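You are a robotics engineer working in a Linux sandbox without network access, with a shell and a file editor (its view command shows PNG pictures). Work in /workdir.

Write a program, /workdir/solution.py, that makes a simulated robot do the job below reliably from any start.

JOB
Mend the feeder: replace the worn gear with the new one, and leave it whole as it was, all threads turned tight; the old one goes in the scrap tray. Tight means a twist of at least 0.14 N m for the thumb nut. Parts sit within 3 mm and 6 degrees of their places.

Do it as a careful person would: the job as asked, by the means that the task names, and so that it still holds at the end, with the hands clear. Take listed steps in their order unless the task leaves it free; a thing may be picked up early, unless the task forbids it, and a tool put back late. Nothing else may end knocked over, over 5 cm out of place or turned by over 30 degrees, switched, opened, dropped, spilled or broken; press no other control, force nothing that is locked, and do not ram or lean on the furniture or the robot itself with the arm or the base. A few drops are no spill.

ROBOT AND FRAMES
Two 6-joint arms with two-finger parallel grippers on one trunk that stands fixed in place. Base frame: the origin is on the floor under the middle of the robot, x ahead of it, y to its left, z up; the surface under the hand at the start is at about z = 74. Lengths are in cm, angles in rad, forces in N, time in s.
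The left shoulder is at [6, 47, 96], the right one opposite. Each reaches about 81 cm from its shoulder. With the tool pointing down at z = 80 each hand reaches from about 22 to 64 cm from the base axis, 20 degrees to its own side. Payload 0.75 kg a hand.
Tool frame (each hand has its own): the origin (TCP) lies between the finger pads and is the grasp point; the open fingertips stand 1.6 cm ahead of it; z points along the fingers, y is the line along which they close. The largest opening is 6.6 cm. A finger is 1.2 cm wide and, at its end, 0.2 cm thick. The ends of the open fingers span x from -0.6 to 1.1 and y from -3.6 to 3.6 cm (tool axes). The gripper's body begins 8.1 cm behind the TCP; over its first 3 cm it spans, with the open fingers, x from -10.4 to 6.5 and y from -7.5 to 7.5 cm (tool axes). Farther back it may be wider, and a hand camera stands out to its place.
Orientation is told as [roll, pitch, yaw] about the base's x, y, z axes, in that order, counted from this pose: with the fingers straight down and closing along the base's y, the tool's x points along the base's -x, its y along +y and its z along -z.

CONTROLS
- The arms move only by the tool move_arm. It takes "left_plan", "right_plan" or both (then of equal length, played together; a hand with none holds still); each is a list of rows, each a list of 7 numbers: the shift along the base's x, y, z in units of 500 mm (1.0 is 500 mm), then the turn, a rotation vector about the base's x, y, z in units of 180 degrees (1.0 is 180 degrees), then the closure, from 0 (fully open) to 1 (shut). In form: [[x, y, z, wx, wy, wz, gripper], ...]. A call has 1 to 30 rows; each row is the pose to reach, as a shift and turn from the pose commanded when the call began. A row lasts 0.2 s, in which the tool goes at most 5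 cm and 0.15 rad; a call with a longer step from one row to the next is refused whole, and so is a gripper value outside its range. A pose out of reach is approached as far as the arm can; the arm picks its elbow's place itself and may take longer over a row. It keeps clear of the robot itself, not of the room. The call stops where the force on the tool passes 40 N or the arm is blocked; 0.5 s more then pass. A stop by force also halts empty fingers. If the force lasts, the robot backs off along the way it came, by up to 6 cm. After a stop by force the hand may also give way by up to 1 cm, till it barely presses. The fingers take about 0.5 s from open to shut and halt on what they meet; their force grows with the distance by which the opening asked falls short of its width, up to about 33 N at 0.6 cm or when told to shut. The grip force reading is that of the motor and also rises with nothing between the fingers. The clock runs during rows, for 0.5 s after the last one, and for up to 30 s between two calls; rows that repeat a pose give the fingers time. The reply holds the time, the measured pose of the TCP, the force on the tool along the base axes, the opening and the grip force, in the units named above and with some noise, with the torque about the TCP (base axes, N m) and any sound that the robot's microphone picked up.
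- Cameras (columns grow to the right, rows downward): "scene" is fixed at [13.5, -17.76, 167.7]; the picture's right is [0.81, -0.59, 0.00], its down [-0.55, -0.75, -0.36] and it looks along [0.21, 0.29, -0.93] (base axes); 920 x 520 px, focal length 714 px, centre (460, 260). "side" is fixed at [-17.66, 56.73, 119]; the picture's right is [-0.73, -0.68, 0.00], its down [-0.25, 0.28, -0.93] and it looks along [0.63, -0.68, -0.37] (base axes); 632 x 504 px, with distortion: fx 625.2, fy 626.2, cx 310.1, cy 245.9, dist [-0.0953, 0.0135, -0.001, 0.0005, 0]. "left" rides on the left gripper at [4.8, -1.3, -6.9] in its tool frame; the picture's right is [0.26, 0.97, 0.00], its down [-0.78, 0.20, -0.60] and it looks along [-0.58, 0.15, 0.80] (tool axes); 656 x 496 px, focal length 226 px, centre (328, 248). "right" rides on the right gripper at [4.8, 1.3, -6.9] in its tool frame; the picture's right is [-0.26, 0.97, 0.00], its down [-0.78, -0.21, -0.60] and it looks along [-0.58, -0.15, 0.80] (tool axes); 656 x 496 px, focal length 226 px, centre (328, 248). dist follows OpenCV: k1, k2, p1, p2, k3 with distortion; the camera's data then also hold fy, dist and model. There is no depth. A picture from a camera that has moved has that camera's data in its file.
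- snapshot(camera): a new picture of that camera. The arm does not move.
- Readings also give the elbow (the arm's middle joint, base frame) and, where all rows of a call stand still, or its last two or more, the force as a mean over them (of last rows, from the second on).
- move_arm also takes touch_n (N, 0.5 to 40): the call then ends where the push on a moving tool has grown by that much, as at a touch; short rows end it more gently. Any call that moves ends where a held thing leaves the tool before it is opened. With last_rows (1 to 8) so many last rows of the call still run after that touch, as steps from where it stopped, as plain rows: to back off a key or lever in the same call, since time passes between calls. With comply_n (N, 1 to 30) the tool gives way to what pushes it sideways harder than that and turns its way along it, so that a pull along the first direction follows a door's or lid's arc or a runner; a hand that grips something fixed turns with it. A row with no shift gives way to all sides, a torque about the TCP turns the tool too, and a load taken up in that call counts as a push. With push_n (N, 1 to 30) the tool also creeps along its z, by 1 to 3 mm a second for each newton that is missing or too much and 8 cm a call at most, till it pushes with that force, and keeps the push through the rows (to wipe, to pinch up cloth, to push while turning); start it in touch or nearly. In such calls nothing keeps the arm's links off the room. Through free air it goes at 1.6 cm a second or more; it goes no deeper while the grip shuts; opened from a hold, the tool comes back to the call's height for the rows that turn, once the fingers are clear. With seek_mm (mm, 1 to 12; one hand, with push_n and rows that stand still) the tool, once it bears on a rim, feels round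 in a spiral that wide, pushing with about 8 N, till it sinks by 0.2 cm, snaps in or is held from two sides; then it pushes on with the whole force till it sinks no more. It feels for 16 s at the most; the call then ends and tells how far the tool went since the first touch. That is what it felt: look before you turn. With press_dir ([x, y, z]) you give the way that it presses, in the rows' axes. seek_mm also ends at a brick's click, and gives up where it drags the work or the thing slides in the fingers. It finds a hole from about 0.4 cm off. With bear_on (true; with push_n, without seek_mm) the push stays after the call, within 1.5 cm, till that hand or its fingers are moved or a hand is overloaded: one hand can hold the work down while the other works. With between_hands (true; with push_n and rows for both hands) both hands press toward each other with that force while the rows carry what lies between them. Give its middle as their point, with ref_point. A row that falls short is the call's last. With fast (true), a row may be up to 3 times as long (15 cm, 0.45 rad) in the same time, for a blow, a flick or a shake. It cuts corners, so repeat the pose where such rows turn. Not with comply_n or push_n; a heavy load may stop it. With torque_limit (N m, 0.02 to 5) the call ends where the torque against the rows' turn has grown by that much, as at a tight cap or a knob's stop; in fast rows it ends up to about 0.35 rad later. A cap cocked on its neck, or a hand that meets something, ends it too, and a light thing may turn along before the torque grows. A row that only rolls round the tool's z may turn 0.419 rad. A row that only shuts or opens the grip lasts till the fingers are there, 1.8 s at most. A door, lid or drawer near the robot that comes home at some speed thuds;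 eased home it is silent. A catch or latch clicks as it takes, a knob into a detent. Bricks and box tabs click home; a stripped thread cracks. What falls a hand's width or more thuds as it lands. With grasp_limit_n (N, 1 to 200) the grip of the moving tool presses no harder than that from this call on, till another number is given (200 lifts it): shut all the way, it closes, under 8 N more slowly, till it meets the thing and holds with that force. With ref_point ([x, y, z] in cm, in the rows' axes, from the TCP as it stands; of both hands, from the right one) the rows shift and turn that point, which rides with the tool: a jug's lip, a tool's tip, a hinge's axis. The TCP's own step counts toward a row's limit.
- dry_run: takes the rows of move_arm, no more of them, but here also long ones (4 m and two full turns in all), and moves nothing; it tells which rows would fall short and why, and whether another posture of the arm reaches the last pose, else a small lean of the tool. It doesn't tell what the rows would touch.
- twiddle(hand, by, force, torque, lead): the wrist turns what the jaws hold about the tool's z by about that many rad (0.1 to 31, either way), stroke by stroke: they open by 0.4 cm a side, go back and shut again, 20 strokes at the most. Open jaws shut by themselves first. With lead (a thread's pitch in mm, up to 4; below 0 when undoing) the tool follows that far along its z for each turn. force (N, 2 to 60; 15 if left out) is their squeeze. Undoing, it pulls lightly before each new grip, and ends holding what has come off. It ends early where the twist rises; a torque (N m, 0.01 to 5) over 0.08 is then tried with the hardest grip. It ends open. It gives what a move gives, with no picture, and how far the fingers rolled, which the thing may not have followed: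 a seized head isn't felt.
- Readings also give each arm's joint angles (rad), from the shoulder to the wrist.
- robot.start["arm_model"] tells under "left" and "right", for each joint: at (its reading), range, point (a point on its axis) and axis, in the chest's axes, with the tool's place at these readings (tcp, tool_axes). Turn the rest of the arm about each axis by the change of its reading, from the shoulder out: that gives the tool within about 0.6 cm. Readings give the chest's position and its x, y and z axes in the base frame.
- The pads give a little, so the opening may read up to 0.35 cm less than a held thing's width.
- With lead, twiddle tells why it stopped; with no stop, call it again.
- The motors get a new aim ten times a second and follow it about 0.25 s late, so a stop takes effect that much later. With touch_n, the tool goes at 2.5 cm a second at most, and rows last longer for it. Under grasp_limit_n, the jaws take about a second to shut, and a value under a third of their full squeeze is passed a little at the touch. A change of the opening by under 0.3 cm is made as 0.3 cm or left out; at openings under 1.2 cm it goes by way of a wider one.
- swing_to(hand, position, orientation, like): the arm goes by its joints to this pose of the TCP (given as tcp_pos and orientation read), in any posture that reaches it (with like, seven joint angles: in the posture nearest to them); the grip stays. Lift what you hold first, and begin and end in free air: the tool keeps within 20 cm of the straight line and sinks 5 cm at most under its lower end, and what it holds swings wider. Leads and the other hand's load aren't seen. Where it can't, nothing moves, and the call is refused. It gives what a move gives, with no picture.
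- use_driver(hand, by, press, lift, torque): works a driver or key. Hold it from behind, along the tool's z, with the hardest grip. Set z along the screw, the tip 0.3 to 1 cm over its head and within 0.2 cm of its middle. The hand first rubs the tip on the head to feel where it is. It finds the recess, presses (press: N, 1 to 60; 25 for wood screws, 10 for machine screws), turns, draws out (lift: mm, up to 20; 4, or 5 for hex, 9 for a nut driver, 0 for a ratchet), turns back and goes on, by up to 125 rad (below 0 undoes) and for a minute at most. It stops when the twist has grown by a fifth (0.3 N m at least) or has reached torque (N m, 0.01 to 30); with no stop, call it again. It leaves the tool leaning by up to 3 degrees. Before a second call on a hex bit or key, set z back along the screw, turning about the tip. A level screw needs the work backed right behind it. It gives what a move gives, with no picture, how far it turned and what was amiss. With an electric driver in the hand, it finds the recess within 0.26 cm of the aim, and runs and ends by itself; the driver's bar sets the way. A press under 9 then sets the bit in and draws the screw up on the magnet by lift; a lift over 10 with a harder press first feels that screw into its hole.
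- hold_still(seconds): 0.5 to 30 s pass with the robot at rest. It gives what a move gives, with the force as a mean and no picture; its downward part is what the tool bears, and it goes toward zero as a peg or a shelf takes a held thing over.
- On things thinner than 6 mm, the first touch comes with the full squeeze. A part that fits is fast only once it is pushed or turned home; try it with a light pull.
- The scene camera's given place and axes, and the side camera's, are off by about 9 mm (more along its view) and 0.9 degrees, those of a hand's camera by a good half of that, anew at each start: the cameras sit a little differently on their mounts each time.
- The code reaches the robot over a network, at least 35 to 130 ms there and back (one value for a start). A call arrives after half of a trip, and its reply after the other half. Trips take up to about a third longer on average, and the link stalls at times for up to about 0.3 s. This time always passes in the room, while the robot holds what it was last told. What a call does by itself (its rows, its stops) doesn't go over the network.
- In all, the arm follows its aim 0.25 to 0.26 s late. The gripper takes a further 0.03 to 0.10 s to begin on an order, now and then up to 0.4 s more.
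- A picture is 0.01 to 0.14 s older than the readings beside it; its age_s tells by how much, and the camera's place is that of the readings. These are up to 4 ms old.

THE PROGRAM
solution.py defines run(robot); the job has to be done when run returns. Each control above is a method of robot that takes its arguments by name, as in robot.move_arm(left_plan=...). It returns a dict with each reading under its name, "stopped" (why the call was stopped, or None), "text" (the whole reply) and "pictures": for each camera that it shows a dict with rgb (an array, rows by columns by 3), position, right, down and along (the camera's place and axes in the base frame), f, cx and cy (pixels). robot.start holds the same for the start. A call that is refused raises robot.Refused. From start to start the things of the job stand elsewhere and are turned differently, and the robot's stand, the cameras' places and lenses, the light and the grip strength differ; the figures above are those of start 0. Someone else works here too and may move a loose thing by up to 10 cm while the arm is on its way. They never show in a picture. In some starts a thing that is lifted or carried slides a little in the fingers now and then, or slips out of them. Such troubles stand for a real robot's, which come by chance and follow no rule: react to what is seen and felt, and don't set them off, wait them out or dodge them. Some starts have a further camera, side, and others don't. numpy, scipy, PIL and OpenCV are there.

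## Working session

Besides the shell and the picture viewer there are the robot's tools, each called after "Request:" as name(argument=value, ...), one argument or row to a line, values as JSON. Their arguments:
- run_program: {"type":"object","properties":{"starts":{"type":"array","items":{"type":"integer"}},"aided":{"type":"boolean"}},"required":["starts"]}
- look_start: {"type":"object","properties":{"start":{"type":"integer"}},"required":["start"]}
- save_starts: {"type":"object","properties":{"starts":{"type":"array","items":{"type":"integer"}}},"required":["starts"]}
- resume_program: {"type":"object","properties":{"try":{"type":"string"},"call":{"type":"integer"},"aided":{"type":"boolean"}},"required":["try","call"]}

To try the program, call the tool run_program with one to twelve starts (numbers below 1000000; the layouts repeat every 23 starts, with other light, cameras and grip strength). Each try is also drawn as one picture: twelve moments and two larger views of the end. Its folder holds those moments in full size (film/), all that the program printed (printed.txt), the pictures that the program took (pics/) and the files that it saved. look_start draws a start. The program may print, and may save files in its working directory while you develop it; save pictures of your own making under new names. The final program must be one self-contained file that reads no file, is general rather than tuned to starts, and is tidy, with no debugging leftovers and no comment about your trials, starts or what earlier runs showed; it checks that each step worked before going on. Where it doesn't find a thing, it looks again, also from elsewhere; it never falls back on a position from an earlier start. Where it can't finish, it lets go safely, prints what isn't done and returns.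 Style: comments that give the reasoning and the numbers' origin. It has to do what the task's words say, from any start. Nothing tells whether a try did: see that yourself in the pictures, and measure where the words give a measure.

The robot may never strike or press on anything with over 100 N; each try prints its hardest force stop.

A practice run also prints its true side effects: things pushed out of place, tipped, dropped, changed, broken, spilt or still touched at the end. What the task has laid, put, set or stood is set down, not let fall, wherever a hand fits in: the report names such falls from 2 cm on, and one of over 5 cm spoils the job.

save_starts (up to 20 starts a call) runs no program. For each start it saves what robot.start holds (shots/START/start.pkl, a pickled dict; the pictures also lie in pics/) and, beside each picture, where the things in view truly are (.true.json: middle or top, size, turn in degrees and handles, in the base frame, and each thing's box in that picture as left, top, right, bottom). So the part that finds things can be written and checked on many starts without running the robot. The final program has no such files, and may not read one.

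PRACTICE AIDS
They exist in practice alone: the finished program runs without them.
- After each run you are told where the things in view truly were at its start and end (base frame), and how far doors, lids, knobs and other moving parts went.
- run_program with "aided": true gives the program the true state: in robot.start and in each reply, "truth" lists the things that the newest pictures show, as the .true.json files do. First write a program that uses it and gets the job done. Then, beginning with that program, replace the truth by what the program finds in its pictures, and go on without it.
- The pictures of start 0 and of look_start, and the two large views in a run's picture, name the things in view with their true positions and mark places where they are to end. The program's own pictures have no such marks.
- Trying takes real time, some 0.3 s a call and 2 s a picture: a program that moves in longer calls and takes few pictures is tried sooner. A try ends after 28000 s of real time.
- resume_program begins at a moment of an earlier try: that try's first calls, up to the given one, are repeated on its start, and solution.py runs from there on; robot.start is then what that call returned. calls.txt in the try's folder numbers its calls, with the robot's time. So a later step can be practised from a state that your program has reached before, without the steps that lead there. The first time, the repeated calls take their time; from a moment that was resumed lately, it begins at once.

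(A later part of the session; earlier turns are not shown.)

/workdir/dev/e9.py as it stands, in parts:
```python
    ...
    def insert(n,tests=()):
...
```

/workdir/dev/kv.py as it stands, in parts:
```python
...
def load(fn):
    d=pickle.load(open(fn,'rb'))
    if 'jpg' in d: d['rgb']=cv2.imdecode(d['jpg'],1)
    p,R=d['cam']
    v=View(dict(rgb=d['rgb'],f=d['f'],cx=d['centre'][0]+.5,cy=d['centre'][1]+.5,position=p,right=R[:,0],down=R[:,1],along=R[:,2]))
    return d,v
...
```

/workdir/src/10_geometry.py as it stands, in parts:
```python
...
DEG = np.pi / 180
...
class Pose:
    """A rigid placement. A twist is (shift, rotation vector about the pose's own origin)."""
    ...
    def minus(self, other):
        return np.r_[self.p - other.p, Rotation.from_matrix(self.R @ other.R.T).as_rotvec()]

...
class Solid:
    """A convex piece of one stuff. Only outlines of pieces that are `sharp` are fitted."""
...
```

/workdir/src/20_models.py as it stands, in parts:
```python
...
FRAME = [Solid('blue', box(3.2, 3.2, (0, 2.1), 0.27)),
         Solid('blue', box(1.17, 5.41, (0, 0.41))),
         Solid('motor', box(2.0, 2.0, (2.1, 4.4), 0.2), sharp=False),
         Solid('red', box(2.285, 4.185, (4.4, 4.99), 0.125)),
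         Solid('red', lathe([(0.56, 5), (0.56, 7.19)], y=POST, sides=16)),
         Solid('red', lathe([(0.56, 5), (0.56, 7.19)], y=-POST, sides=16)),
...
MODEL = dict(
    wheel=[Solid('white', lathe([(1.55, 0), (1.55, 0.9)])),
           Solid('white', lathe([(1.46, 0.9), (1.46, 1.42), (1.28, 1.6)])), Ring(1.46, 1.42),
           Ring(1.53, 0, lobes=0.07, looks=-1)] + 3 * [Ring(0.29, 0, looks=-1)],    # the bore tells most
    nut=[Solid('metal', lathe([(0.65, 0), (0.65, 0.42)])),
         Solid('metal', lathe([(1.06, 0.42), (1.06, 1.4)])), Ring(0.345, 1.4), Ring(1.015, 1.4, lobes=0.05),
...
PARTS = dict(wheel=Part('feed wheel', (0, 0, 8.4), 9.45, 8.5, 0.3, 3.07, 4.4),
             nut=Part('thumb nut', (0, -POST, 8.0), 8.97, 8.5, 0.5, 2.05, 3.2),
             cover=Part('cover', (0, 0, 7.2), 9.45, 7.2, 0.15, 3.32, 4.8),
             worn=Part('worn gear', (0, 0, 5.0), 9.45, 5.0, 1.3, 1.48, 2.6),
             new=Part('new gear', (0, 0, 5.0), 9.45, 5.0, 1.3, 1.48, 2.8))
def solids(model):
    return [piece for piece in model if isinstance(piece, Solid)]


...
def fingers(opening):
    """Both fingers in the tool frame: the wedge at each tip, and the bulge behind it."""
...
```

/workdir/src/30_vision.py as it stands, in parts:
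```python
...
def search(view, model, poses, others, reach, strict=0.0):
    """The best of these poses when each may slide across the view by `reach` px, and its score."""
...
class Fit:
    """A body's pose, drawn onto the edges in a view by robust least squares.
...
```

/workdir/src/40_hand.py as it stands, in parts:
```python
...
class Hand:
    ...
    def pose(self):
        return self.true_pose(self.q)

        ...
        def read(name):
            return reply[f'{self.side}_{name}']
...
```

```bash
cd /workdir; for s in 1090 1105 1111; do grep -h '^feeder' runs/032_start$s/log.txt; done; grep -nE '^(MOVE|MISHAP|spot|sight|gone|fixed|fingers|put_on|lay )' runs/032_start1111/log.txt | cut -c1-190 | head -150
```

```text
feeder 0 None None
feeder 0 None None
feeder 0.87 [45.82 10.56 74.  ] 0.44
feeder 0 None None
feeder 0 None None
feeder 0.82 [50.82  9.86 74.  ] -2.52
feeder 0 None None
feeder 0 None None
feeder 0.56 [45.84 -3.8  74.  ] -11.10
8:sight tray ['0.84 [ -3.47 -16.5 ]']
9:sight new ['0.84 [-8.39 13.1 ]', '0.67 [ 2.08 -5.24]', '0.66 [ 2.08 -5.22]', '0.31 [-11.54   8.16]', '0.29 [ 8.42 31.19]']
11:MOVE take off wheel #7
12:fingers right 1.00 99 [-0.46 -0.15 -0.11 -0.   -0.    0.01]
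13:fixed right 60 0.85 147 [ 0.59 -0.21 -0.01] [ 0.56 -4.82 10.32]
15:fingers right 0.94 84 [-0.01 -0.    0.01 -0.   -0.    0.  ]
16:fixed right 6 0.90 113 [0.18 0.19 0.16] [ 0.36  0.   -0.16]
18:fixed right 6 0.95 246 [-0.1   0.56  0.21] [0.47 1.54 0.39]
25:fixed right 6 0.98 249 [-0.09 -0.06  0.01] [-0.38  0.14  0.03]
39:lay wheel [-11.84  -1.2    0.  ] -101.10 lean 0.26 tilt 0.00 margin 2.00 False room 8.79
40:fixed right 6 0.24 43 [ 0.15 -0.28 -0.03] [ 0.13 -0.31 -0.06]
56:fixed right 6 0.23 37 [ 0.16 -0.15  0.05] [ 0.11 -0.17 -0.37]
64:spot wheel 1.53 tilt 0.00 [-11.83  -1.     0.02] moved [-0.03  0.07  0.02]
66:MOVE take off nut #54
67:fixed right 6 0.99 284 [ 0.34 -0.04  0.13] [ 0.39 -0.03 -0.  ]
75:fixed right 6 0.99 273 [ 0.06  0.01 -0.04] [0.13 0.25 0.05]
116:lay nut [-10.84  -7.2    0.  ] -101.10 lean 0.44 tilt 0.00 margin 2.00 False room 6.31
117:fixed right 15 0.32 15 [-0.01 -0.11  0.25] [-0.17 -0.2   0.16]
133:fixed right 14 0.32 22 [ 0.18 -0.23 -0.3 ] [-0.53  0.01  0.33]
141:spot nut 1.55 tilt 0.00 [-10.58  -6.84  -0.01] moved [ 0.1   0.17 -0.01]
143:MOVE take off cover #154
144:fixed right 13 0.96 263 [-0.27  0.05 -0.02] [0.13 0.26 0.08]
150:fixed right 6 0.97 297 [ 0.02 -0.05 -0.03] [-0.41 -0.19 -0.02]
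167:lay cover [-15.84 -11.2    0.  ] -101.10 lean 0.06 tilt 0.00 margin 2.00 False room 7.25
168:fixed right 6 0.00 0 [-0.24 -1.11 -2.33] [-5.46  7.16 -2.86]
183:fixed right 6 0.00 0 [-0.17 -0.71 -1.43] [-3.3   4.32 -1.74]
189:spot cover 1.92 tilt 0.00 [-15.84 -11.06   0.06] moved [0.01 0.1  0.06]
191:MOVE scrap worn #194
192:fixed right 6 0.90 232 [-0.06  0.05 -0.08] [-0.51 -0.14  0.03]
197:fixed right 6 0.93 243 [0.02 0.   0.02] [-0.3  -0.11  0.06]
222:fixed right 6 0.00 0 [-0.02  0.01  0.01] [0.03 0.05 0.06]
230:spot tray 1.48 tilt 0.00 [ -5.5  -13.82  -0.27] moved [-2.03  2.68 -0.27]
243:fixed right 7 0.00 0 [-0.02  0.01  0.  ] [0.04 0.06 0.09]
251:spot worn 1.72 tilt 0.00 [ -5.51 -13.81   0.15] moved [-0.1  -0.07  0.02]
253:MOVE put on new #241
254:fingers left 1.00 105 [-0.08 -0.15  0.16  0.01  0.   -0.01]
255:fixed left 60 0.87 125 [ 1.18 -1.23 -0.23] [ 4.15 -4.93  5.51]
257:fingers left 1.00 93 [ 0.01 -0.01 -0.02  0.    0.   -0.  ]
258:fixed left 6 0.96 154 [0.28 0.32 0.15] [ 0.68 -0.42  0.44]
261:fixed left 6 0.00 0 [-0.31  0.01 -0.45] [ 1.01  0.91 -0.7 ]
269:spot new 0.66 tilt 96.00 [-7.78 16.47  1.34] moved [0.74 3.43 0.94]
271:MISHAP the new gear is not where it was #254
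272:MOVE get clear of new #254
277:MOVE find new #260
279:gone ['wheel', 'nut', 'cover', 'tray', 'worn']
280:MOVE find tray #263
282:gone []
283:sight tray ['0.91 [ -3.47 -16.51]']
284:MOVE find cover #264
286:gone []
287:sight cover ['1.09 [-13.59 -14.46]', '1.09 [-13.59 -14.46]', '0.92 [-13.59 -14.46]', '0.92 [-13.59 -14.46]']
289:MOVE find wheel #265
291:gone []
292:sight wheel ['1.05 [-10.93  -4.  ]', '1.05 [-10.93  -4.01]', '0.83 [-10.93  -4.  ]', '0.83 [-10.93  -4.01]', '0.32 [-12.47  13.83]']
294:MOVE find new #266
296:gone []
297:sight new ['0.75 [-8.39 13.1 ]', '0.69 [ -2.98 -16.05]', '0.62 [ 3.53 -5.35]', '0.61 [ 3.53 -5.31]', '0.53 [ -2.98 -16.05]']
299:MOVE find worn #267
301:gone []
302:sight worn ['1.08 [ -3.   -16.05]', '0.91 [ -3.   -16.05]', '0.80 [ 3.46 -5.19]', '0.80 [ 3.45 -5.2 ]', '0.61 [ 3.19 -5.96]']
304:MOVE find nut #268
306:gone []
307:sight nut ['0.91 [ 4.05 -6.02]', '0.91 [ 4.05 -6.02]', '0.91 [ 4.06 -6.01]', '0.51 [ 2.91 -5.94]', '0.49 [ 2.33 -5.72]']
309:MOVE put on new #269
311:fixed left 8 0.70 38 [-0.86 -0.6  -0.22] [ 0.21  1.63 -0.27]
319:spot new 0.73 tilt 96.00 [-10.65  11.87   1.52] moved [-2.13 -1.17  1.12]
321:MISHAP the new gear is not where it was #273
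322:MOVE get clear of new #273
327:MOVE find new #279
329:gone []
330:sight new ['0.60 [-8.39 13.1 ]', '0.51 [ 6.16 -0.73]', '0.51 [ 6.22 -0.86]', '0.40 [ 0.69 -6.54]', '0.39 [ 0.68 -6.55]']
332:MOVE put on new #282
334:fixed left 12 0.42 97 [-0.22 -0.54  0.31] [-1.26  0.31 -0.39]
342:spot new 1.74 tilt 0.00 [-7.91 15.98  0.53] moved [0.61 2.94 0.13]
348:fixed left 12 0.27 35 [0.26 0.33 0.26] [-0.22  0.47  1.25]
356:spot new 1.82 tilt 0.00 [-8.15 16.01  0.48] moved [-0.24  0.03 -0.05]
369:lay new [-11.84   2.8    0.  ] -101.10 lean 0.40 tilt 0.00 margin 2.00 False room 5.03
370:fixed left 13 0.46 109 [-0.27 -0.09  0.11] [-0.03  0.02 -0.14]
385:fixed left 13 0.41 95 [-0.32 -0.09  0.13] [ 0.22 -0.11  0.21]
393:spot new 1.68 tilt 0.00 [-11.98   2.82   0.1 ] moved [-0.09  0.14  0.1 ]
395:MOVE put on new #320
397:fixed right 9 0.52 115 [-0.02  0.06 -0.18] [ 0.99 -1.42 -0.17]
405:spot new 1.71 tilt 0.00 [-11.68   2.65   0.11] moved [ 0.3  -0.17  0.01]
412:fixed right 10 0.51 86 [-0.01 -0.26 -0.  ] [ 0.26 -0.17 -0.75]
420:spot new 1.69 tilt 0.00 [-11.66   2.61   0.12] moved [ 0.01 -0.04  0.01]
436:fixed right 9 0.94 203 [0.02 0.09 0.01] [-0.19  0.11  0.06]
447:fixed right 6 0.91 205 [-0.    0.02  0.03] [-0.23  0.21  0.05]
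477:fixed right 18 0.91 235 [ 0.06 -0.05 -0.02] [-0.23  0.14 -0.04]
481:put_on new aside 0.04 over 0.02
488:fixed right 6 0.96 218 [ 0.   -0.04 -0.01] [-0.27 -0.15 -0.06]
492:MOVE put on cover #392
494:fixed right 6 0.00 0 [-0.04 -0.66 -1.23] [-3.47  2.97 -1.48]
500:spot cover 0.06 tilt 0.00 [-11.26 -17.19   0.02] moved [ 2.33 -2.73  0.02]
502:MISHAP the cover is not where it was #396
503:MOVE get clear of cover #396
506:MOVE find cover #400
508:gone []
509:sight cover ['1.07 [-21.5  -10.92]', '0.88 [-21.5  -10.92]', '0.68 [-20.8 -10. ]', '0.53 [-20.8 -10. ]']
511:MOVE put on cover #403
513:MISHAP there is no room for the gripper at the cover #403
514:MOVE get clear of cover #403
517:MOVE find cover #407
519:gone []
520:sight cover ['0.96 [-21.5  -10.92]', '0.77 [-21.5  -10.92]', '0.56 [-20.8 -10. ]', '0.41 [-20.8 -10. ]']
522:MOVE put on cover #410
524:fixed right 6 0.29 19 [ 0.18 -0.41  0.15] [-0.22  0.1   0.1 ]
530:spot cover 0.18 tilt 0.00 [-21.75  -7.91   0.38] moved [-0.17  2.99 -0.02]
532:MISHAP the cover is not where it was #414
533:MOVE get clear of cover #414
536:MOVE find cover #418
538:gone []
539:sight cover ['0.81 [-21.5  -10.92]', '0.62 [-21.5  -10.92]', '0.41 [-20.8 -10. ]', '0.25 [-20.8 -10. ]']
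541:MOVE put on cover #421
543:fixed right 7 0.38 24 [ 0.06 -0.37  0.43] [-0.38 -0.93  0.21]
549:spot cover 0.17 tilt 0.00 [-21.81  -8.01   0.44] moved [-0.22  2.89  0.04]
551:MISHAP the cover is not where it was #425
552:MOVE get clear of cover #425
555:MOVE find cover #429
557:gone []
558:sight cover ['0.66 [-21.5  -10.92]', '0.47 [-21.5  -10.92]', '0.26 [-20.8 -10. ]', '0.11 [-20.8 -10. ]']
560:MOVE put on cover #432
562:fixed right 9 0.42 27 [-0.01 -0.56  0.53] [ 0.02 -0.4  -0.5 ]
568:spot cover 0.19 tilt 0.00 [-21.79  -7.96   0.44] moved [-0.21  2.94  0.04]
570:MISHAP the cover is not where it was #436
571:MOVE get clear of cover #436
574:MOVE find cover #440
576:gone []
577:sight cover ['0.51 [-21.5  -10.92]', '0.32 [-21.5  -10.92]', '0.11 [-20.8 -10. ]', '-0.05 [-20.8 -10. ]']
579:MOVE put on cover #443
581:fixed right 10 0.38 24 [ 0.09 -0.41  0.42] [-0.73 -0.87  0.4 ]
587:spot cover 0.15 tilt 0.00 [-21.74  -7.94   0.42] moved [-0.16  2.96  0.02]
589:MISHAP the cover is not where it was #447
590:MOVE get clear of cover #447
593:MOVE find cover #451
595:gone []
596:sight cover ['0.36 [-21.5  -10.92]', '0.17 [-21.5  -10.92]', '-0.04 [-20.8 -10. ]', '-0.19 [-20.8 -10. ]']
597:fixed right 10 0.64 49 [ 0.85 -1.14 -0.5 ] [-1.2  -0.54 -0.85]
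599:sight cover ['0.50 [-22.37  -5.88]']
601:MOVE put on cover #457
603:fixed left 14 0.00 0 [-0.57 -1.55 -1.7 ] [-1.98  5.32 -4.17]
609:spot cover 1.56 tilt 0.00 [-23.53  -6.6   -0.08] moved [-1.15 -0.72 -0.08]
622:fixed left 14 0.00 0 [-0.75 -2.87 -2.93] [-2.55  8.33 -7.51]
628:spot cover 1.87 tilt 0.00 [-23.34  -6.68  -0.04] moved [ 0.18 -0.07  0.03]
644:lay cover [-17.84  -1.2    0.  ] -101.10 lean 27.99 tilt 0.03 margin 2.00 False room 5.50
645:fixed left 16 0.56 55 [ 1.59 -1.41 -0.  ] [ 0.71  0.74 -0.91]
661:fixed left 16 0.55 57 [ 1.3  -1.19  0.16] [ 1.    2.33 -0.86]
667:spot cover 1.85 tilt 0.00 [-17.67  -1.21   0.08] moved [ 0.14 -0.01  0.08]
669:MOVE put on cover #507
671:fixed right 16 0.90 9 [ 0.34 -0.29  0.54] [ 0.11 -0.51 -0.26]
677:spot cover 1.91 tilt 0.00 [-17.59  -1.19  -0.  ] moved [ 0.08  0.02 -0.08]
```

```bash
cd /workdir; n=$(grep -n 'MOVE put on wheel' runs/032_start1111/log.txt | head -1 | cut -d: -f1); tail -n +$n runs/032_start1111/log.txt | grep -E '^(MOVE|MISHAP|spot|held|fixed|put_on|lay |felt|sits|shut|PIC|      TRUE)' | cut -c1-200 | tail -130
```

```text
spot wheel 1.47 tilt 0.00 [-12.9    2.84  -0.11] moved [-0.01 -0.07 -0.01]
      TRUE wheel [-13.2   0.2  -0. ] est-true [ 0.3   2.64 -0.11] yaw -96.00 tilt 0 est tilt 0.00
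shut #1174 p [-12.93   2.63   0.06] off [0.02 0.03] lean [0.2 0.1] B 2.1 F [-4 -7] tw -0.02 w 3.05 q2 1.41 lead [  1 -11  -8   1  -7  -3]
fixed right 6 0.57 101 [0.09 0.05 0.05] [ 0.5  -0.04 -0.68]
held wheel 0.85 93 [ 0.05  0.01 -0.06 -0.35  0.97  0.03] | 0.85 93 [ 0.05  0.01 -0.06 -0.36  0.99  0.04]
      TRUE wheel [ 0.  -0.6 12.1] est-true [-0.04  0.64 -0.07] yaw -96.00 tilt 0 est tilt 1.44
PIC k133_wheel_put_on
fixed right 6 0.63 127 [0.07 0.04 0.07] [-0.51  0.1  -0.85]
held wheel 0.84 92 [ 0.01 -0.01  0.01  0.1   0.59  0.11] | 0.84 92 [ 0.01 -0.01  0.01  0.1   0.59  0.11]
      TRUE wheel [ 0.  -0.6 10.3] est-true [-0.11  0.64 -0.1 ] yaw -96.00 tilt 1 est tilt 1.39
PIC k134_wheel_put_on
fixed right 15 0.95 230 [ 0.14  0.66 -0.04] [ 0.34 -0.05 -0.21]
held wheel 0.83 93 [ 0.    0.01 -0.02 -0.02  0.05  0.11] | 0.83 93 [ 0.    0.01 -0.02 -0.02  0.05  0.11]
      TRUE wheel [ 0.1 -0.6  9.4] est-true [-0.13 -0.03 -0.02] yaw -96.00 tilt 1 est tilt 0.61
PIC k135_wheel_off_pin
put_on wheel aside 0.62 over 0.88
fixed right 6 0.57 122 [0.   0.04 0.05] [-0.15  0.04 -0.48]
held wheel 0.83 92 [ 0.01  0.    0.01 -0.01  0.24  0.15] | 0.83 92 [ 0.01  0.    0.01 -0.01  0.24  0.15]
      TRUE wheel [ 0.1 -0.6 10.4] est-true [-0.03  0.58 -0.05] yaw -96.00 tilt 1 est tilt 0.99
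PIC k136_wheel_put_on
fixed right 15 0.96 227 [ 0.13  0.65 -0.04] [ 0.34 -0.02 -0.16]
held wheel 0.81 90 [-0.01 -0.   -0.    0.   -0.17  0.1 ] | 0.81 90 [-0.01 -0.   -0.    0.01 -0.18  0.09]
      TRUE wheel [ 0.1 -0.6  9.4] est-true [-0.18 -0.01 -0.02] yaw -96.00 tilt 1 est tilt 0.56
PIC k137_wheel_off_pin
put_on wheel aside 0.61 over 0.88
fixed right 6 0.61 129 [-0.    0.04  0.05] [-0.92  0.19 -0.6 ]
held wheel 0.83 92 [ 0.01  0.   -0.   -0.01  0.52  0.14] | 0.83 92 [ 0.01  0.   -0.   -0.01  0.52  0.14]
      TRUE wheel [ 0.1 -0.6 10.3] est-true [-0.02  0.62 -0.04] yaw -96.00 tilt 1 est tilt 1.51
PIC k138_wheel_put_on
fixed right 15 0.97 235 [ 0.14  0.67 -0.04] [ 0.49 -0.08 -0.  ]
held wheel 0.83 93 [-0.   -0.   -0.01  0.04  0.03  0.12] | 0.83 93 [-0.   -0.   -0.01  0.04  0.03  0.12]
      TRUE wheel [ 0.1 -0.6  9.4] est-true [-0.14  0.02 -0.01] yaw -96.00 tilt 1 est tilt 0.47
PIC k139_wheel_off_pin
put_on wheel aside 0.58 over 0.89
MISHAP the feed wheel does not go on #1239
MOVE get clear of wheel #1239
MOVE lay down wheel #1243
lay wheel [-12.84   2.8    0.  ] -101.10 lean 2.35 tilt 0.28 margin 2.00 False room 5.46
fixed right 6 0.69 70 [ 0.01  0.15 -0.06] [0.02 0.51 0.71]
held wheel 0.82 93 [-0.    0.01  0.01 -0.1   0.01  0.16] | 0.82 93 [-0.    0.01  0.01 -0.1   0.01  0.16]
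      TRUE wheel [-12.8   0.2   2.9] est-true [ 0.26  2.59 -0.07] yaw -97.00 tilt 2 est tilt 0.94
PIC k140_wheel_lay_aside
fixed right 6 0.68 68 [-0.04  0.06  0.05] [-0.3  -0.06  0.61]
PIC k141_wheel_set_down
spot wheel 1.48 tilt 0.00 [-12.87   2.97  -0.07] moved [-0.    0.16 -0.07]
      TRUE wheel [-13.2   0.3  -0. ] est-true [ 0.33  2.67 -0.07] yaw -97.00 tilt 0 est tilt 0.00
MOVE put on wheel #1262
fixed right 6 0.57 89 [ 0.06  0.01 -0.04] [0.01 0.15 0.08]
PIC k142_wheel_pick_up
spot wheel 1.55 tilt 0.00 [-12.84   2.98  -0.13] moved [ 0.02  0.01 -0.07]
      TRUE wheel [-13.2   0.3  -0. ] est-true [ 0.36  2.68 -0.13] yaw -97.00 tilt 0 est tilt 0.00
fixed right 6 0.85 57 [-0.12 -0.09 -0.01] [ 0.49 -0.26 -0.5 ]
PIC k143_wheel_pick_up
spot wheel 1.50 tilt 0.00 [-12.84   2.91  -0.14] moved [ 0.01 -0.07 -0.01]
      TRUE wheel [-13.2   0.3  -0. ] est-true [ 0.36  2.61 -0.14] yaw -97.00 tilt 0 est tilt 0.00
shut #1279 p [-12.98   2.61   0.15] off [-0.09 -0.06] lean [-0.1  0.3] B 3.4 F [-1 -2] tw 0.05 w 3.05 q2 1.41 lead [-2 -8 -6  3 -1  1]
fixed right 6 0.63 114 [0.2  0.02 0.07] [-0.55  0.06 -0.73]
held wheel 0.77 86 [-0.06  0.01 -0.06 -0.29  1.21  0.1 ] | 0.77 86 [-0.06  0.01 -0.06 -0.29  1.2   0.09]
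      TRUE wheel [-0.2 -0.7 12. ] est-true [-0.07  0.65 -0.05] yaw -98.00 tilt 0 est tilt 1.40
PIC k144_wheel_put_on
fixed right 6 0.57 122 [-0.01 -0.01  0.05] [ 0.42  0.05 -0.26]
held wheel 0.84 95 [ 0.02 -0.   -0.    0.09  0.7   0.03] | 0.85 95 [ 0.02 -0.   -0.    0.09  0.72 -0.  ]
      TRUE wheel [ 0.1 -0.5 10.2] est-true [-0.02  0.58 -0.03] yaw -98.00 tilt 1 est tilt 1.78
PIC k145_wheel_put_on
fixed right 15 0.97 227 [ 0.15  0.58 -0.  ] [ 0.62  0.1  -0.09]
held wheel 0.84 92 [ 0.    0.   -0.01 -0.08  0.07  0.09] | 0.84 92 [ 0.    0.   -0.01 -0.07  0.09  0.1 ]
      TRUE wheel [ 0.1 -0.5  9.4] est-true [-0.17 -0.02 -0.03] yaw -97.00 tilt 1 est tilt 0.60
PIC k146_wheel_off_pin
put_on wheel aside 0.52 over 0.87
fixed right 6 0.66 126 [-0.01  0.    0.07] [ 0.36  0.08 -0.23]
held wheel 0.86 95 [-0.   -0.    0.01  0.11  0.06  0.04] | 0.86 95 [-0.   -0.    0.01  0.12  0.05  0.03]
      TRUE wheel [ 0.2 -0.4 10.4] est-true [-0.03  0.47 -0.04] yaw -98.00 tilt 1 est tilt 1.15
PIC k147_wheel_put_on
fixed right 15 0.95 223 [ 0.13  0.57 -0.05] [ 0.17  0.06 -0.02]
held wheel 0.85 95 [ 0.01  0.01 -0.02 -0.09  0.07  0.11] | 0.85 95 [ 0.01  0.01 -0.02 -0.09  0.07  0.11]
      TRUE wheel [ 0.1 -0.5  9.4] est-true [-0.14 -0.03 -0.01] yaw -98.00 tilt 1 est tilt 0.80
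PIC k148_wheel_off_pin
put_on wheel aside 0.52 over 0.89
fixed right 6 0.66 121 [ 0.   -0.01  0.  ] [ 0.36  0.09 -0.09]
held wheel 0.84 95 [ 0.02  0.   -0.01 -0.03  0.4  -0.02] | 0.84 95 [ 0.02  0.   -0.01 -0.03  0.4  -0.02]
      TRUE wheel [ 0.1 -0.6 10.5] est-true [-0.07  0.54 -0.08] yaw -98.00 tilt 2 est tilt 1.06
PIC k149_wheel_put_on
fixed right 15 0.97 224 [ 0.12  0.56 -0.07] [ 0.46 -0.01  0.07]
held wheel 0.83 95 [-0.01 -0.01  0.01  0.01 -0.24  0.07] | 0.83 95 [-0.01 -0.01  0.01  0.02 -0.27  0.09]
      TRUE wheel [ 0.  -0.5  9.4] est-true [-0.09  0.03 -0.  ] yaw -98.00 tilt 2 est tilt 0.09
PIC k150_wheel_off_pin
put_on wheel aside 0.48 over 0.90
MISHAP the feed wheel does not go on #1347
MOVE get clear of wheel #1347
MOVE lay down wheel #1351
lay wheel [-12.84   2.8    0.  ] -101.10 lean 2.50 tilt 0.29 margin 2.00 False room 5.46
fixed right 6 0.80 90 [-0.14  0.01 -0.01] [ 0.18 -0.62 -0.44]
held wheel 0.83 94 [-0.01  0.01  0.01 -0.16 -0.17  0.04] | 0.83 94 [-0.01  0.01  0.01 -0.17 -0.14  0.03]
      TRUE wheel [-12.9   0.4   3. ] est-true [ 0.25  2.57 -0.09] yaw -98.00 tilt 2 est tilt 0.66
PIC k151_wheel_lay_aside
fixed right 6 0.66 65 [-0.04  0.09  0.06] [-0.41  0.14  0.94]
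PIC k152_wheel_set_down
spot wheel 1.49 tilt 0.00 [-12.78   3.01  -0.05] moved [-0.01  0.15 -0.05]
      TRUE wheel [-13.1   0.4  -0. ] est-true [ 0.32  2.61 -0.05] yaw -98.00 tilt 0 est tilt 0.00
MOVE put on wheel #1368
fixed right 6 0.80 121 [-0.08 -0.05  0.04] [ 0.38 -0.64 -0.4 ]
PIC k153_wheel_pick_up
spot wheel 1.57 tilt 0.00 [-12.81   2.98  -0.07] moved [-0.02 -0.02 -0.03]
      TRUE wheel [-13.1   0.4  -0. ] est-true [ 0.29  2.58 -0.07] yaw -98.00 tilt 0 est tilt 0.00
fixed right 6 0.93 64 [-0.11 -0.08  0.08] [ 0.35 -0.42 -0.12]
PIC k154_wheel_pick_up
spot wheel 1.53 tilt 0.00 [-12.8    2.95  -0.09] moved [ 0.   -0.03 -0.02]
      TRUE wheel [-13.1   0.4  -0. ] est-true [ 0.3   2.55 -0.09] yaw -98.00 tilt 0 est tilt 0.00
shut #1387 p [-12.72   2.77   0.06] off [0.13 0.06] lean [-0.4  0.2] B 2.7 F [-1 -1] tw 0.02 w 3.05 q2 1.40 lead [ -2 -10 -11   0   3   2]
fixed right 6 0.76 151 [0.08 0.43 0.09] [0.82 0.28 0.27]
held wheel 0.80 90 [ 0.01  0.   -0.04  0.01  0.47  0.09] | 0.80 90 [ 0.01 -0.   -0.04  0.02  0.43  0.08]
      TRUE wheel [ 0.  -0.5 12. ] est-true [-0.09  0.19 -0.06] yaw -99.00 tilt 0 est tilt 0.35
PIC k155_wheel_put_on
fixed right 6 0.94 197 [ 0.03  0.15 -0.04] [-0.61  0.46  0.11]
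held wheel 0.77 88 [ 0.01 -0.01  0.    0.26  0.34  0.15] | 0.77 88 [ 0.01 -0.01  0.    0.26  0.34  0.15]
      TRUE wheel [-0.1 -0.2 10.2] est-true [-0.07  0.04 -0.1 ] yaw -98.00 tilt 0 est tilt 0.72
PIC k156_wheel_put_on
fixed right 16 0.96 217 [ 0.07  0.06 -0.02] [-0.87  0.33  0.01]
held wheel 0.79 88 [ 0.01  0.01 -0.02 -0.21  0.02  0.05] | 0.79 88 [ 0.01  0.01 -0.02 -0.21  0.02  0.05]
      TRUE wheel [0.  0.  8.5] est-true [-0.04  0.01 -0.01] yaw -98.00 tilt 1 est tilt 1.82
PIC k157_wheel_off_pin
put_on wheel aside 0.05 over -0.01
fixed right 6 0.98 235 [ 0.05  0.08 -0.  ] [-0.81  0.36  0.03]
PIC k158_wheel_put_on
sits wheel 1.50 83 [ 0.02  0.   -0.01]
      TRUE wheel [0.  0.  8.5] est-true [ 0.01  0.01 -0.01] yaw -99.00 tilt 0 est tilt 0.21
MOVE fasten wheel #1429
fixed right 6 0.95 195 [0.01 0.02 0.04] [-0.61  0.44 -0.01]
PIC k159__press_wheel
PIC k160_scene
```

```bash
cd /workdir; grep -E '^(  screw|PROBE|MISHAP|sits nut|MOVE fasten)' runs/032_start1105/log.txt | tail -50; grep -h PROBE runs/02[5-9]*/log.txt runs/03*/log.txt | awk '{print $2}' | sort | uniq -c
```

```text
  screw #465 18.67 tw 0.11 over 0.01 w 2.05 B -1.3 z 8.88
  screw #466 17.67 tw 0.10 over 0.00 w 2.05 B -0.3 z 8.87
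  screw #467 16.95 tw 0.10 over 0.00 w 2.05 B -1.9 z 8.90
  screw #477 15.95 tw 0.12 over 0.03 w 2.07 B 3.1 z 8.51
  screw #478 14.95 tw 0.09 over -0.00 w 2.07 B 2.7 z 8.48
  screw #479 13.95 tw 0.11 over 0.01 w 2.05 B 2.9 z 8.46
  screw #480 12.95 tw 0.12 over 0.03 w 2.05 B 3.1 z 8.43
  screw #481 11.95 tw 0.10 over 0.00 w 2.08 B 0.3 z 8.42
  screw #482 11.24 tw 0.08 over -0.02 w 2.05 B 4.4 z 8.42
  screw #493 10.24 tw 0.10 over 0.01 w 2.11 B 0.5 z 8.59
  screw #494 9.24 tw 0.10 over 0.00 w 2.11 B 3.4 z 8.55
  screw #495 8.24 tw 0.09 over -0.01 w 2.08 B 4.0 z 8.55
  screw #496 7.24 tw 0.10 over -0.00 w 2.09 B 0.0 z 8.55
  screw #497 6.24 tw 0.05 over -0.05 w 2.11 B 0.7 z 8.56
  screw #498 5.99 tw 0.06 over -0.04 w 2.11 B 0.8 z 8.55
  screw #499 5.74 tw 0.12 over 0.03 w 2.11 B 0.4 z 8.56
  screw #500 5.53 tw 0.12 over 0.02 w 2.09 B 1.1 z 8.54
  screw #509 5.28 tw 0.07 over -0.03 w 2.05 B 0.3 z 8.56
  screw #510 5.03 tw 0.11 over 0.01 w 2.05 B 0.3 z 8.57
  screw #511 4.78 tw 0.08 over -0.02 w 2.05 B -1.5 z 8.58
  screw #512 4.53 tw 0.12 over 0.02 w 2.05 B -0.1 z 8.58
  screw #513 4.28 tw 0.12 over 0.03 w 2.05 B 0.2 z 8.55
  screw #514 4.03 tw 0.07 over -0.03 w 2.07 B -0.1 z 8.55
  screw #515 3.78 tw 0.08 over -0.02 w 2.07 B 0.2 z 8.56
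  screw #516 3.53 tw 0.09 over -0.01 w 2.05 B -1.9 z 8.54
  screw #517 3.28 tw 0.13 over 0.03 w 2.05 B -2.9 z 8.54
  screw #518 3.03 tw 0.10 over 0.01 w 2.05 B -2.4 z 8.54
  screw #519 2.78 tw 0.09 over -0.00 w 2.05 B -2.3 z 8.54
  screw #520 2.53 tw 0.11 over 0.01 w 2.05 B 0.1 z 8.56
  screw #521 2.28 tw 0.22 over 0.13 w 2.05 B -1.1 z 8.56
  screw #522 2.18 tw 0.26 over 0.17 w 2.05 B -1.0 z 8.55
  screw #523 2.08 tw 0.35 over 0.26 w 2.05 B -1.0 z 8.56
  screw #524 1.98 tw 0.39 over 0.30 w 2.05 B 1.2 z 8.57
sits nut 1.69 59 [0.04 0.04 0.08]
  screw #542 1.93 tw 0.23 over 0.13 w 2.09 B 1.3 z 8.56
  screw #543 1.88 tw 0.24 over 0.15 w 2.08 B 0.1 z 8.56
  screw #544 1.83 tw 0.24 over 0.14 w 2.08 B 0.5 z 8.55
  screw #545 1.78 tw 0.23 over 0.13 w 2.07 B 1.8 z 8.54
PROBE 0.13
MISHAP the thumb nut has given way when tried #551
sits nut 1.46 49 [0.05 0.01 0.05]
MOVE fasten nut #559
  screw #578 1.53 tw 0.22 over 0.12 w 2.05 B 1.9 z 8.50
  screw #579 1.43 tw 0.31 over 0.21 w 2.05 B 1.2 z 8.50
  screw #580 1.33 tw 0.33 over 0.23 w 2.05 B 1.7 z 8.51
sits nut 1.51 53 [0.07 0.   0.  ]
  screw #598 1.28 tw 0.26 over 0.16 w 2.09 B -0.3 z 8.61
  screw #599 1.23 tw 0.29 over 0.20 w 2.09 B -1.1 z 8.60
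PROBE 0.20
MOVE fasten wheel #660
      1 0.13
      1 0.14
      2 0.17
      6 0.18
      2 0.19
      4 0.20
      4 0.21
      4 0.22
      7 0.23
      1 0.24
      3 0.25
      4 0.26
      3 0.27
      2 0.28
      3 0.29
      1 0.32
      1 0.33
```

```bash
cd /workdir; cat > dev/h4.py <<'E'
import sys, glob
runs=sys.argv[1:]
sys.argv=['x']; sys.path.insert(0,'dev')
from kv import *
np.set_printoptions(precision=2,suppress=True)
for run in runs:
    L=open(run+'/log.txt').read().split('\n'); last=None
    for l in L:
        if l.startswith('fixed'): last=l
        if l.startswith('PIC') and last:
            w=last.split('[')[0].split(); share,count,reach=float(w[-2]),int(w[-1]),int(w[2]); last=None
            if share>=0.8 or 'calib' in l or 'scene' in l: continue
            d,v=load(f'{run}/{l.split()[1]}.pkl'); F=Pose(*d['F'])
            fm=FRAME+[Solid(s.stuff,s.points+PARTS[n].seat,s.sharp and n=='cover') for n in d['on'] for s in solids(MODEL[n])]
            others=[(fingers(d['width']),Pose(*d['tool']))]+([(MODEL[d['held']],Pose(*d['tool'])@Pose(*d['grip']))] if d['held'] else [])+[(MODEL[n],Pose(*p)) for n,p in d['loose'].items()]
            st=search(v,fm,[F],others,15)[0]
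            f=Fit(v,fm,st,F,[.6]*3+[1.5*DEG]*3,others,(6,5,4,3,2,1.5))
            if count or f.count: print(run[5:],l.split()[1],reach,share,count,'->',round(f.share,2),f.count,f.pose@[0,0,8]-F@[0,0,8],f.pose.minus(F)[3:]/DEG,'TAKE' if f.share>.85 and f.count>80 else '',flush=True)
E
(python3 dev/h4.py runs/028_* > /tmp/h4a.txt 2>&1 &); python3 dev/h4.py runs/031_* > /tmp/h4b.txt 2>&1; sleep 20; cat /tmp/h4a.txt /tmp/h4b.txt | cut -c1-130; grep -c . /tmp/h4?.txt
```

```text
028_start1055 k006_wheel_lay 6 0.76 187 -> 0.75 185 [0. 0. 0.] [ 0.    0.1  -0.09] 
028_start1055 k014_cover_lay 6 0.7 47 -> 0.7 45 [ 0.3  -0.67 -0.35] [-0.37 -0.13 -0.34] 
028_start1055 k033_cover_b 6 0.66 77 -> 0.76 90 [ 0.17 -0.35 -0.15] [-0.8   0.3  -0.77] 
028_start1055 k048_wheel_b 6 0.75 199 -> 0.75 206 [0.   0.01 0.  ] [ 0.09  0.02 -0.09] 
028_start1056 k010_nut_lay 13 0.77 203 -> 0.77 204 [ 0.02 -0.   -0.  ] [ 0.02  0.14 -0.04] 
028_start1056 k014_cover_lay 6 0.22 8 -> 0.2 11 [ 0.2  -0.24  0.91] [-0.25  0.42  0.1 ] 
028_start1056 k033_nut_b 6 0.71 171 -> 0.71 171 [-0.01  0.01  0.  ] [-0.07 -0.07  0.08] 
028_start1056 k045_wheel_b 6 0.1 9 -> 0.03 2 [-0.25 -0.35 -0.12] [ 0.12 -0.17  0.06] 
028_start1057 k013_cover_lay 6 0.78 120 -> 0.77 120 [-0.01 -0.11 -0.04] [-0.14 -0.08 -0.03] 
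028_start1057 k041_nut_b 6 0.72 141 -> 0.73 144 [ 0.   -0.05 -0.04] [ 0.21  0.1  -0.11] 
028_start1058 k011_nut_left 6 0.79 179 -> 0.79 179 [ 0. -0. -0.] [-0.05  0.05 -0.12] 
028_start1058 k023_worn_b 9 0.55 6 -> 1.0 9 [-0.08  0.12 -0.08] [-0.   -0.03 -0.18] 
028_start1058 k038_nut_a 6 0.79 180 -> 0.8 181 [0.01 0.02 0.01] [-0.18  0.23  0.11] 
028_start1058 k050_wheel_b 6 0.79 102 -> 0.78 100 [ 0.21  0.25 -0.16] [-2.06  2.29  0.3 ] 
028_start1059 k006_wheel_lay 6 0.65 160 -> 0.7 176 [ 0.18 -0.09 -0.16] [0.14 0.26 1.3 ] 
028_start1059 k007_wheel_left 6 0.72 166 -> 0.72 167 [-0.16 -0.02  0.11] [ 0.62 -0.5   0.52] 
028_start1060 k014_cover_lay 6 0.6 53 -> 0.7 59 [ 0.32 -0.5  -0.12] [-1.29  0.15 -0.26] 
028_start1060 k027_cover_b 6 0.72 87 -> 0.74 90 [ 0.04 -0.08 -0.02] [-0.47 -0.08 -0.15] 
028_start1061 k010_nut_lay 10 0.66 63 -> 0.68 65 [-0.07  0.18  0.11] [-0.7  -0.25 -0.38] 
028_start1062 k018_tray 6 0.0 9 -> 0.0 10 [0.13 0.1  0.01] [-0.02  0.05 -0.13] 
028_start1062 k022_new_a 6 0.0 0 -> 0.0 1 [-0.34 -0.17 -0.01] [ 0.06 -0.13 -0.04] 
028_start1062 k048_wheel_a 6 0.7 167 -> 0.79 189 [-0.12  0.08  0.02] [-0.   -0.88  1.02] 
028_start1062 k049_wheel_b 6 0.62 18 -> 0.69 20 [0.   0.01 0.03] [ 0.13 -0.12 -0.65] 
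028_start1063 k006_wheel_lay 6 0.43 92 -> 0.68 127 [-0.65  0.18  0.25] [ 2.6   3.83 -3.9 ] 
028_start1063 k007_wheel_left 6 0.32 60 -> 0.38 66 [-0.05  0.35  0.14] [-1.01  2.78 -1.31] 
028_start1063 k010_nut_lay 9 0.58 104 -> 0.88 171 [-1.46 -0.23 -0.02] [-0.2   0.39 -0.37] TAKE
028_start1063 k011_nut_left 9 0.53 110 -> 0.88 190 [-1.42 -0.24  0.03] [-0.19  0.49 -0.42] TAKE
028_start1063 k014_cover_lay 6 0.28 31 -> 0.36 38 [-0.05  0.2   0.05] [ 0.05 -1.07  2.95] 
028_start1063 k015_cover_left 6 0.21 25 -> 0.29 29 [-0.57 -0.97  0.39] [-0.62 -0.59 -3.08] 
028_start1063 k018_tray 6 0.54 175 -> 0.98 321 [ 0.2  -0.5   0.12] [-0.25 -0.04 -0.16] TAKE
028_start1063 k019_worn_left 6 0.43 166 -> 0.72 271 [ 0.2  -0.28  0.13] [-1.46 -0.08 -1.25] 
028_start1063 k026_cover_a 6 0.3 12 -> 0.22 16 [-1.   -0.24  0.49] [ 1.7   0.04 -0.2 ] 
028_start1063 k027_cover_b 6 0.27 41 -> 0.28 43 [ 1.16 -0.23  0.74] [-1.16  2.08  1.84] 
028_start1063 k032_nut_a 6 0.55 107 -> 0.88 184 [-1.12 -0.33 -0.12] [-0.05  0.77 -0.32] TAKE
028_start1063 k033_nut_b 6 0.47 102 -> 0.87 201 [-1.16 -0.36 -0.11] [-0.04  0.73 -0.37] TAKE
028_start1063 k041_wheel_a 6 0.6 114 -> 0.9 170 [-0.26 -0.02 -0.02] [ 0.04  0.03 -0.3 ] TAKE
028_start1063 k042_wheel_b 6 0.72 108 -> 0.71 103 [-0.09 -0.07 -0.06] [-0.45 -0.1   0.07] 
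028_start1064 k014_cover_lay 6 0.79 132 -> 0.8 133 [ 0.04 -0.11 -0.04] [0.09 0.25 0.02] 
028_start1064 k015_cover_left 6 0.73 116 -> 0.8 129 [0.05 0.01 0.02] [-0.31  0.59 -0.2 ] 
028_start1064 k022_worn_a 6 0.55 17 -> 0.58 18 [-0.08 -0.01 -0.06] [0.04 0.02 0.45] 
028_start1064 k025_worn_lay 7 0.71 20 -> 0.71 20 [-0.16  0.07 -0.01] [-0.22 -0.08  0.52] 
028_start1064 k026_worn_left 8 0.58 18 -> 0.59 17 [-0.32  0.12  0.23] [-0.1  -0.38 -0.31] 
028_start1064 k028_worn_a 11 0.51 20 -> 0.78 35 [ 1.06 -0.2  -1.32] [0.89 1.9  0.43] 
028_start1064 k029_worn_b 12 0.75 6 -> 0.0 6 [-0.02  0.11 -0.02] [ 0.01 -0.03 -0.43] 
028_start1064 k039_cover_b 6 0.74 132 -> 0.83 151 [0.05 0.03 0.06] [0.27 0.86 0.15] 
028_start1065 k024_new_lay 6 0.73 60 -> 0.71 58 [ 0.1  -0.03 -0.04] [-0.    0.11  0.25] 
028_start1066 k022_new_a 6 0.0 0 -> 0.0 1 [-0.27 -0.01 -0.15] [ 0.03 -0.06 -0.05] 
028_start1066 k023_new_b 7 0.0 0 -> 0.0 2 [-0.18  0.63 -1.2 ] [ 0.22 -0.37 -0.22] 
031_start1079 k006_wheel_lay 6 0.73 197 -> 0.75 198 [-0. -0. -0.] [ 0.14  0.17 -0.35] 
031_start1079 k010_nut_lay 10 0.31 29 -> 0.29 30 [-0.9   0.63  0.04] [ 0.76 -0.97  0.1 ] 
031_start1079 k011_nut_left 10 0.22 16 -> 0.22 16 [ 0.02 -0.    0.38] [-0.11 -0.24  0.01] 
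031_start1079 k014_cover_lay 6 0.58 42 -> 0.57 42 [-0.18 -0.36 -0.16] [ 0.61  0.16 -0.73] 
031_start1079 k027_cover_b 6 0.71 87 -> 0.71 89 [ 0.04 -0.09 -0.03] [-0.33 -0.07 -0.3 ] 
031_start1079 k032_nut_a 6 0.2 11 -> 0.23 12 [-0.04 -0.12  0.11] [-0.6   0.65  0.13] 
031_start1079 k033_nut_b 6 0.09 11 -> 0.31 60 [-0.7   1.05  1.19] [-2.74 -0.44  2.42] 
031_start1079 k042_wheel_b 6 0.62 168 -> 0.62 168 [ 0.07 -0.03 -0.02] [0.01 0.25 0.01] 
031_start1080 k033_cover_b 6 0.79 142 -> 0.78 140 [ 0.08 -0.23 -0.14] [-0.95 -0.12 -0.63] 
031_start1081 k022_worn_a 9 0.79 27 -> 1.0 31 [-0.34  0.11  0.15] [-0.06 -0.27  0.01] 
031_start1081 k027_new_b 6 0.76 13 -> 0.8 12 [ 0.04  0.03 -0.14] [-0.06  0.09 -0.19] 
031_start1081 k041_nut_b 6 0.72 119 -> 0.68 112 [0.02 0.11 0.  ] [-0.48  0.34 -0.75] 
031_start1082 k014_cover_lay 6 0.75 92 -> 0.85 99 [ 0.17 -0.48 -0.18] [-0.9  -0.02 -0.5 ] 
031_start1082 k043_wheel_b 6 0.71 185 -> 0.71 186 [-0.06 -0.01  0.04] [0.58 0.02 1.74] 
031_start1083 k006_wheel_lay 6 0.76 88 -> 0.75 89 [ 0.02 -0.03 -0.01] [-0.17  0.07  0.2 ] 
031_start1083 k010_nut_lay 11 0.75 201 -> 0.75 202 [-0.01 -0.    0.  ] [ 0.03 -0.1   0.08] 
031_start1083 k014_cover_lay 6 0.38 25 -> 0.4 27 [-0.23  0.2  -0.27] [ 0.23 -0.15 -0.6 ] 
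031_start1083 k015_cover_left 6 0.44 22 -> 0.51 23 [-0.11 -0.25 -0.17] [-1.   -0.02 -0.23] 
031_start1083 k026_cover_a 6 0.54 15 -> 0.47 16 [ 0.8  -0.66 -0.63] [0.91 2.59 1.02] 
031_start1083 k027_cover_b 6 0.27 41 -> 0.27 39 [ 0.06 -0.21  0.18] [ 0.62  0.07 -1.87] 
031_start1085 k006_wheel_lay 7 0.76 143 -> 0.77 144 [-0.19 -0.03  0.12] [ 0.69 -1.08 -0.02] 
031_start1085 k010_nut_lay 13 0.75 148 -> 0.78 151 [-0.04 -0.    0.02] [ 0.02 -0.15 -0.06] 
031_start1085 k022_new_a 6 0.0 0 -> 0.0 3 [-0.64  0.38 -1.06] [ 0.19 -0.33 -0.21] 
031_start1086 k006_wheel_lay 6 0.37 98 -> 0.58 135 [-0.68  0.23  0.11] [-1.05  2.78 -1.37] 
031_start1086 k007_wheel_left 6 0.38 88 -> 0.82 178 [-1.05 -0.01 -0.07] [-0.3   0.24 -0.33] 
031_start1086 k010_nut_lay 9 0.71 138 -> 0.85 164 [-0.08 -0.04 -0.  ] [-0.32 -0.08  0.96] TAKE
031_start1086 k014_cover_lay 6 0.07 7 -> 0.18 26 [ 1.98 -0.63  0.94] [1.81 1.26 2.52] 
031_start1086 k015_cover_left 6 0.35 31 -> 0.42 34 [-0.29  0.34 -0.08] [-0.23 -0.38  2.96] 
031_start1086 k021_new_b 6 0.21 7 -> 0.31 10 [ 0.03 -0.42  0.13] [ 0.47 -0.1  -0.06] 
031_start1086 k026_cover_a 6 0.56 28 -> 0.58 29 [-0.1  -0.02  0.06] [1.19 0.31 0.81] 
031_start1086 k027_cover_b 6 0.27 43 -> 0.22 31 [-0.22 -0.48 -0.06] [ 2.13 -0.68 -1.6 ] 
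031_start1086 k034_nut_b 6 0.75 164 -> 0.74 163 [-0.01 -0.06 -0.02] [-0.15 -0.09  0.28] 
031_start1086 k043_wheel_a 6 0.76 173 -> 0.77 174 [0.   0.02 0.01] [-0.21  0.01  0.16] 
031_start1086 k044_wheel_b 6 0.71 163 -> 0.7 162 [0.05 0.04 0.03] [-0.41  0.45  0.1 ] 
031_start1087 k010_nut_lay 11 0.78 159 -> 0.79 162 [ 0. -0. -0.] [-0.04  0.01  0.03] 
031_start1087 k014_cover_lay 6 0.75 114 -> 0.72 108 [ 0.04 -0.19 -0.08] [ 0.23 -0.24  0.72] 
031_start1087 k015_cover_left 6 0.77 127 -> 0.74 121 [ 0.09 -0.21 -0.09] [0.27 0.17 0.4 ] 
031_start1087 k019_worn_left 6 0.78 113 -> 0.87 122 [ 0.09  0.16 -0.29] [-1.09 -1.57 -0.75] TAKE
031_start1087 k024_worn_a 7 0.78 25 -> 1.0 37 [ 0.98 -0.17 -1.21] [0.94 1.75 0.03] 
031_start1087 k028_new_a 6 0.0 0 -> 0.0 3 [-0.6   0.   -0.65] [-0.37  0.25  0.73] 
031_start1087 k029_new_b 6 0.12 4 -> 0.14 3 [ 0.21  0.49 -0.29] [-0.43  0.15 -0.07] 
031_start1087 k034_cover_a 6 0.76 119 -> 0.77 120 [ 0.06 -0.24 -0.11] [ 0.36 -0.27  0.64] 
031_start1087 k035_cover_b 6 0.77 140 -> 0.76 141 [ 0.04 -0.05 -0.01] [-0.51 -0.04  0.48] 
031_start1087 k041_nut_b 6 0.78 218 -> 0.77 215 [-0.   -0.01  0.01] [0.02 0.07 0.25] 
031_start1087 k051_wheel_b 6 0.76 151 -> 0.69 138 [-0.11 -0.15  0.07] [2.05 0.47 3.68] 
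031_start1089 k011_nut_left 6 0.74 74 -> 0.74 75 [-0.02 -0.   -0.04] [ 0.52  0.06 -0.3 ] 
031_start1089 k022_new_a 6 0.0 1 -> 0.0 1 [-0.04  0.79 -1.07] [ 0.16 -0.32 -0.24] 
031_start1089 k023_new_b 7 0.0 0 -> 0.12 8 [-1.   -0.85  1.18] [ 0.04 -0.5  -0.26] 
031_start1089 k038_nut_a 6 0.78 76 -> 0.79 77 [ 0.01 -0.01 -0.01] [ 0.22  0.2  -0.04] 
031_start1089 k039_nut_b 6 0.54 89 -> 0.55 91 [-0.09  0.05 -0.03] [ 0.65 -0.07 -0.31] 
/tmp/h4a.txt:48
/tmp/h4b.txt:50
```

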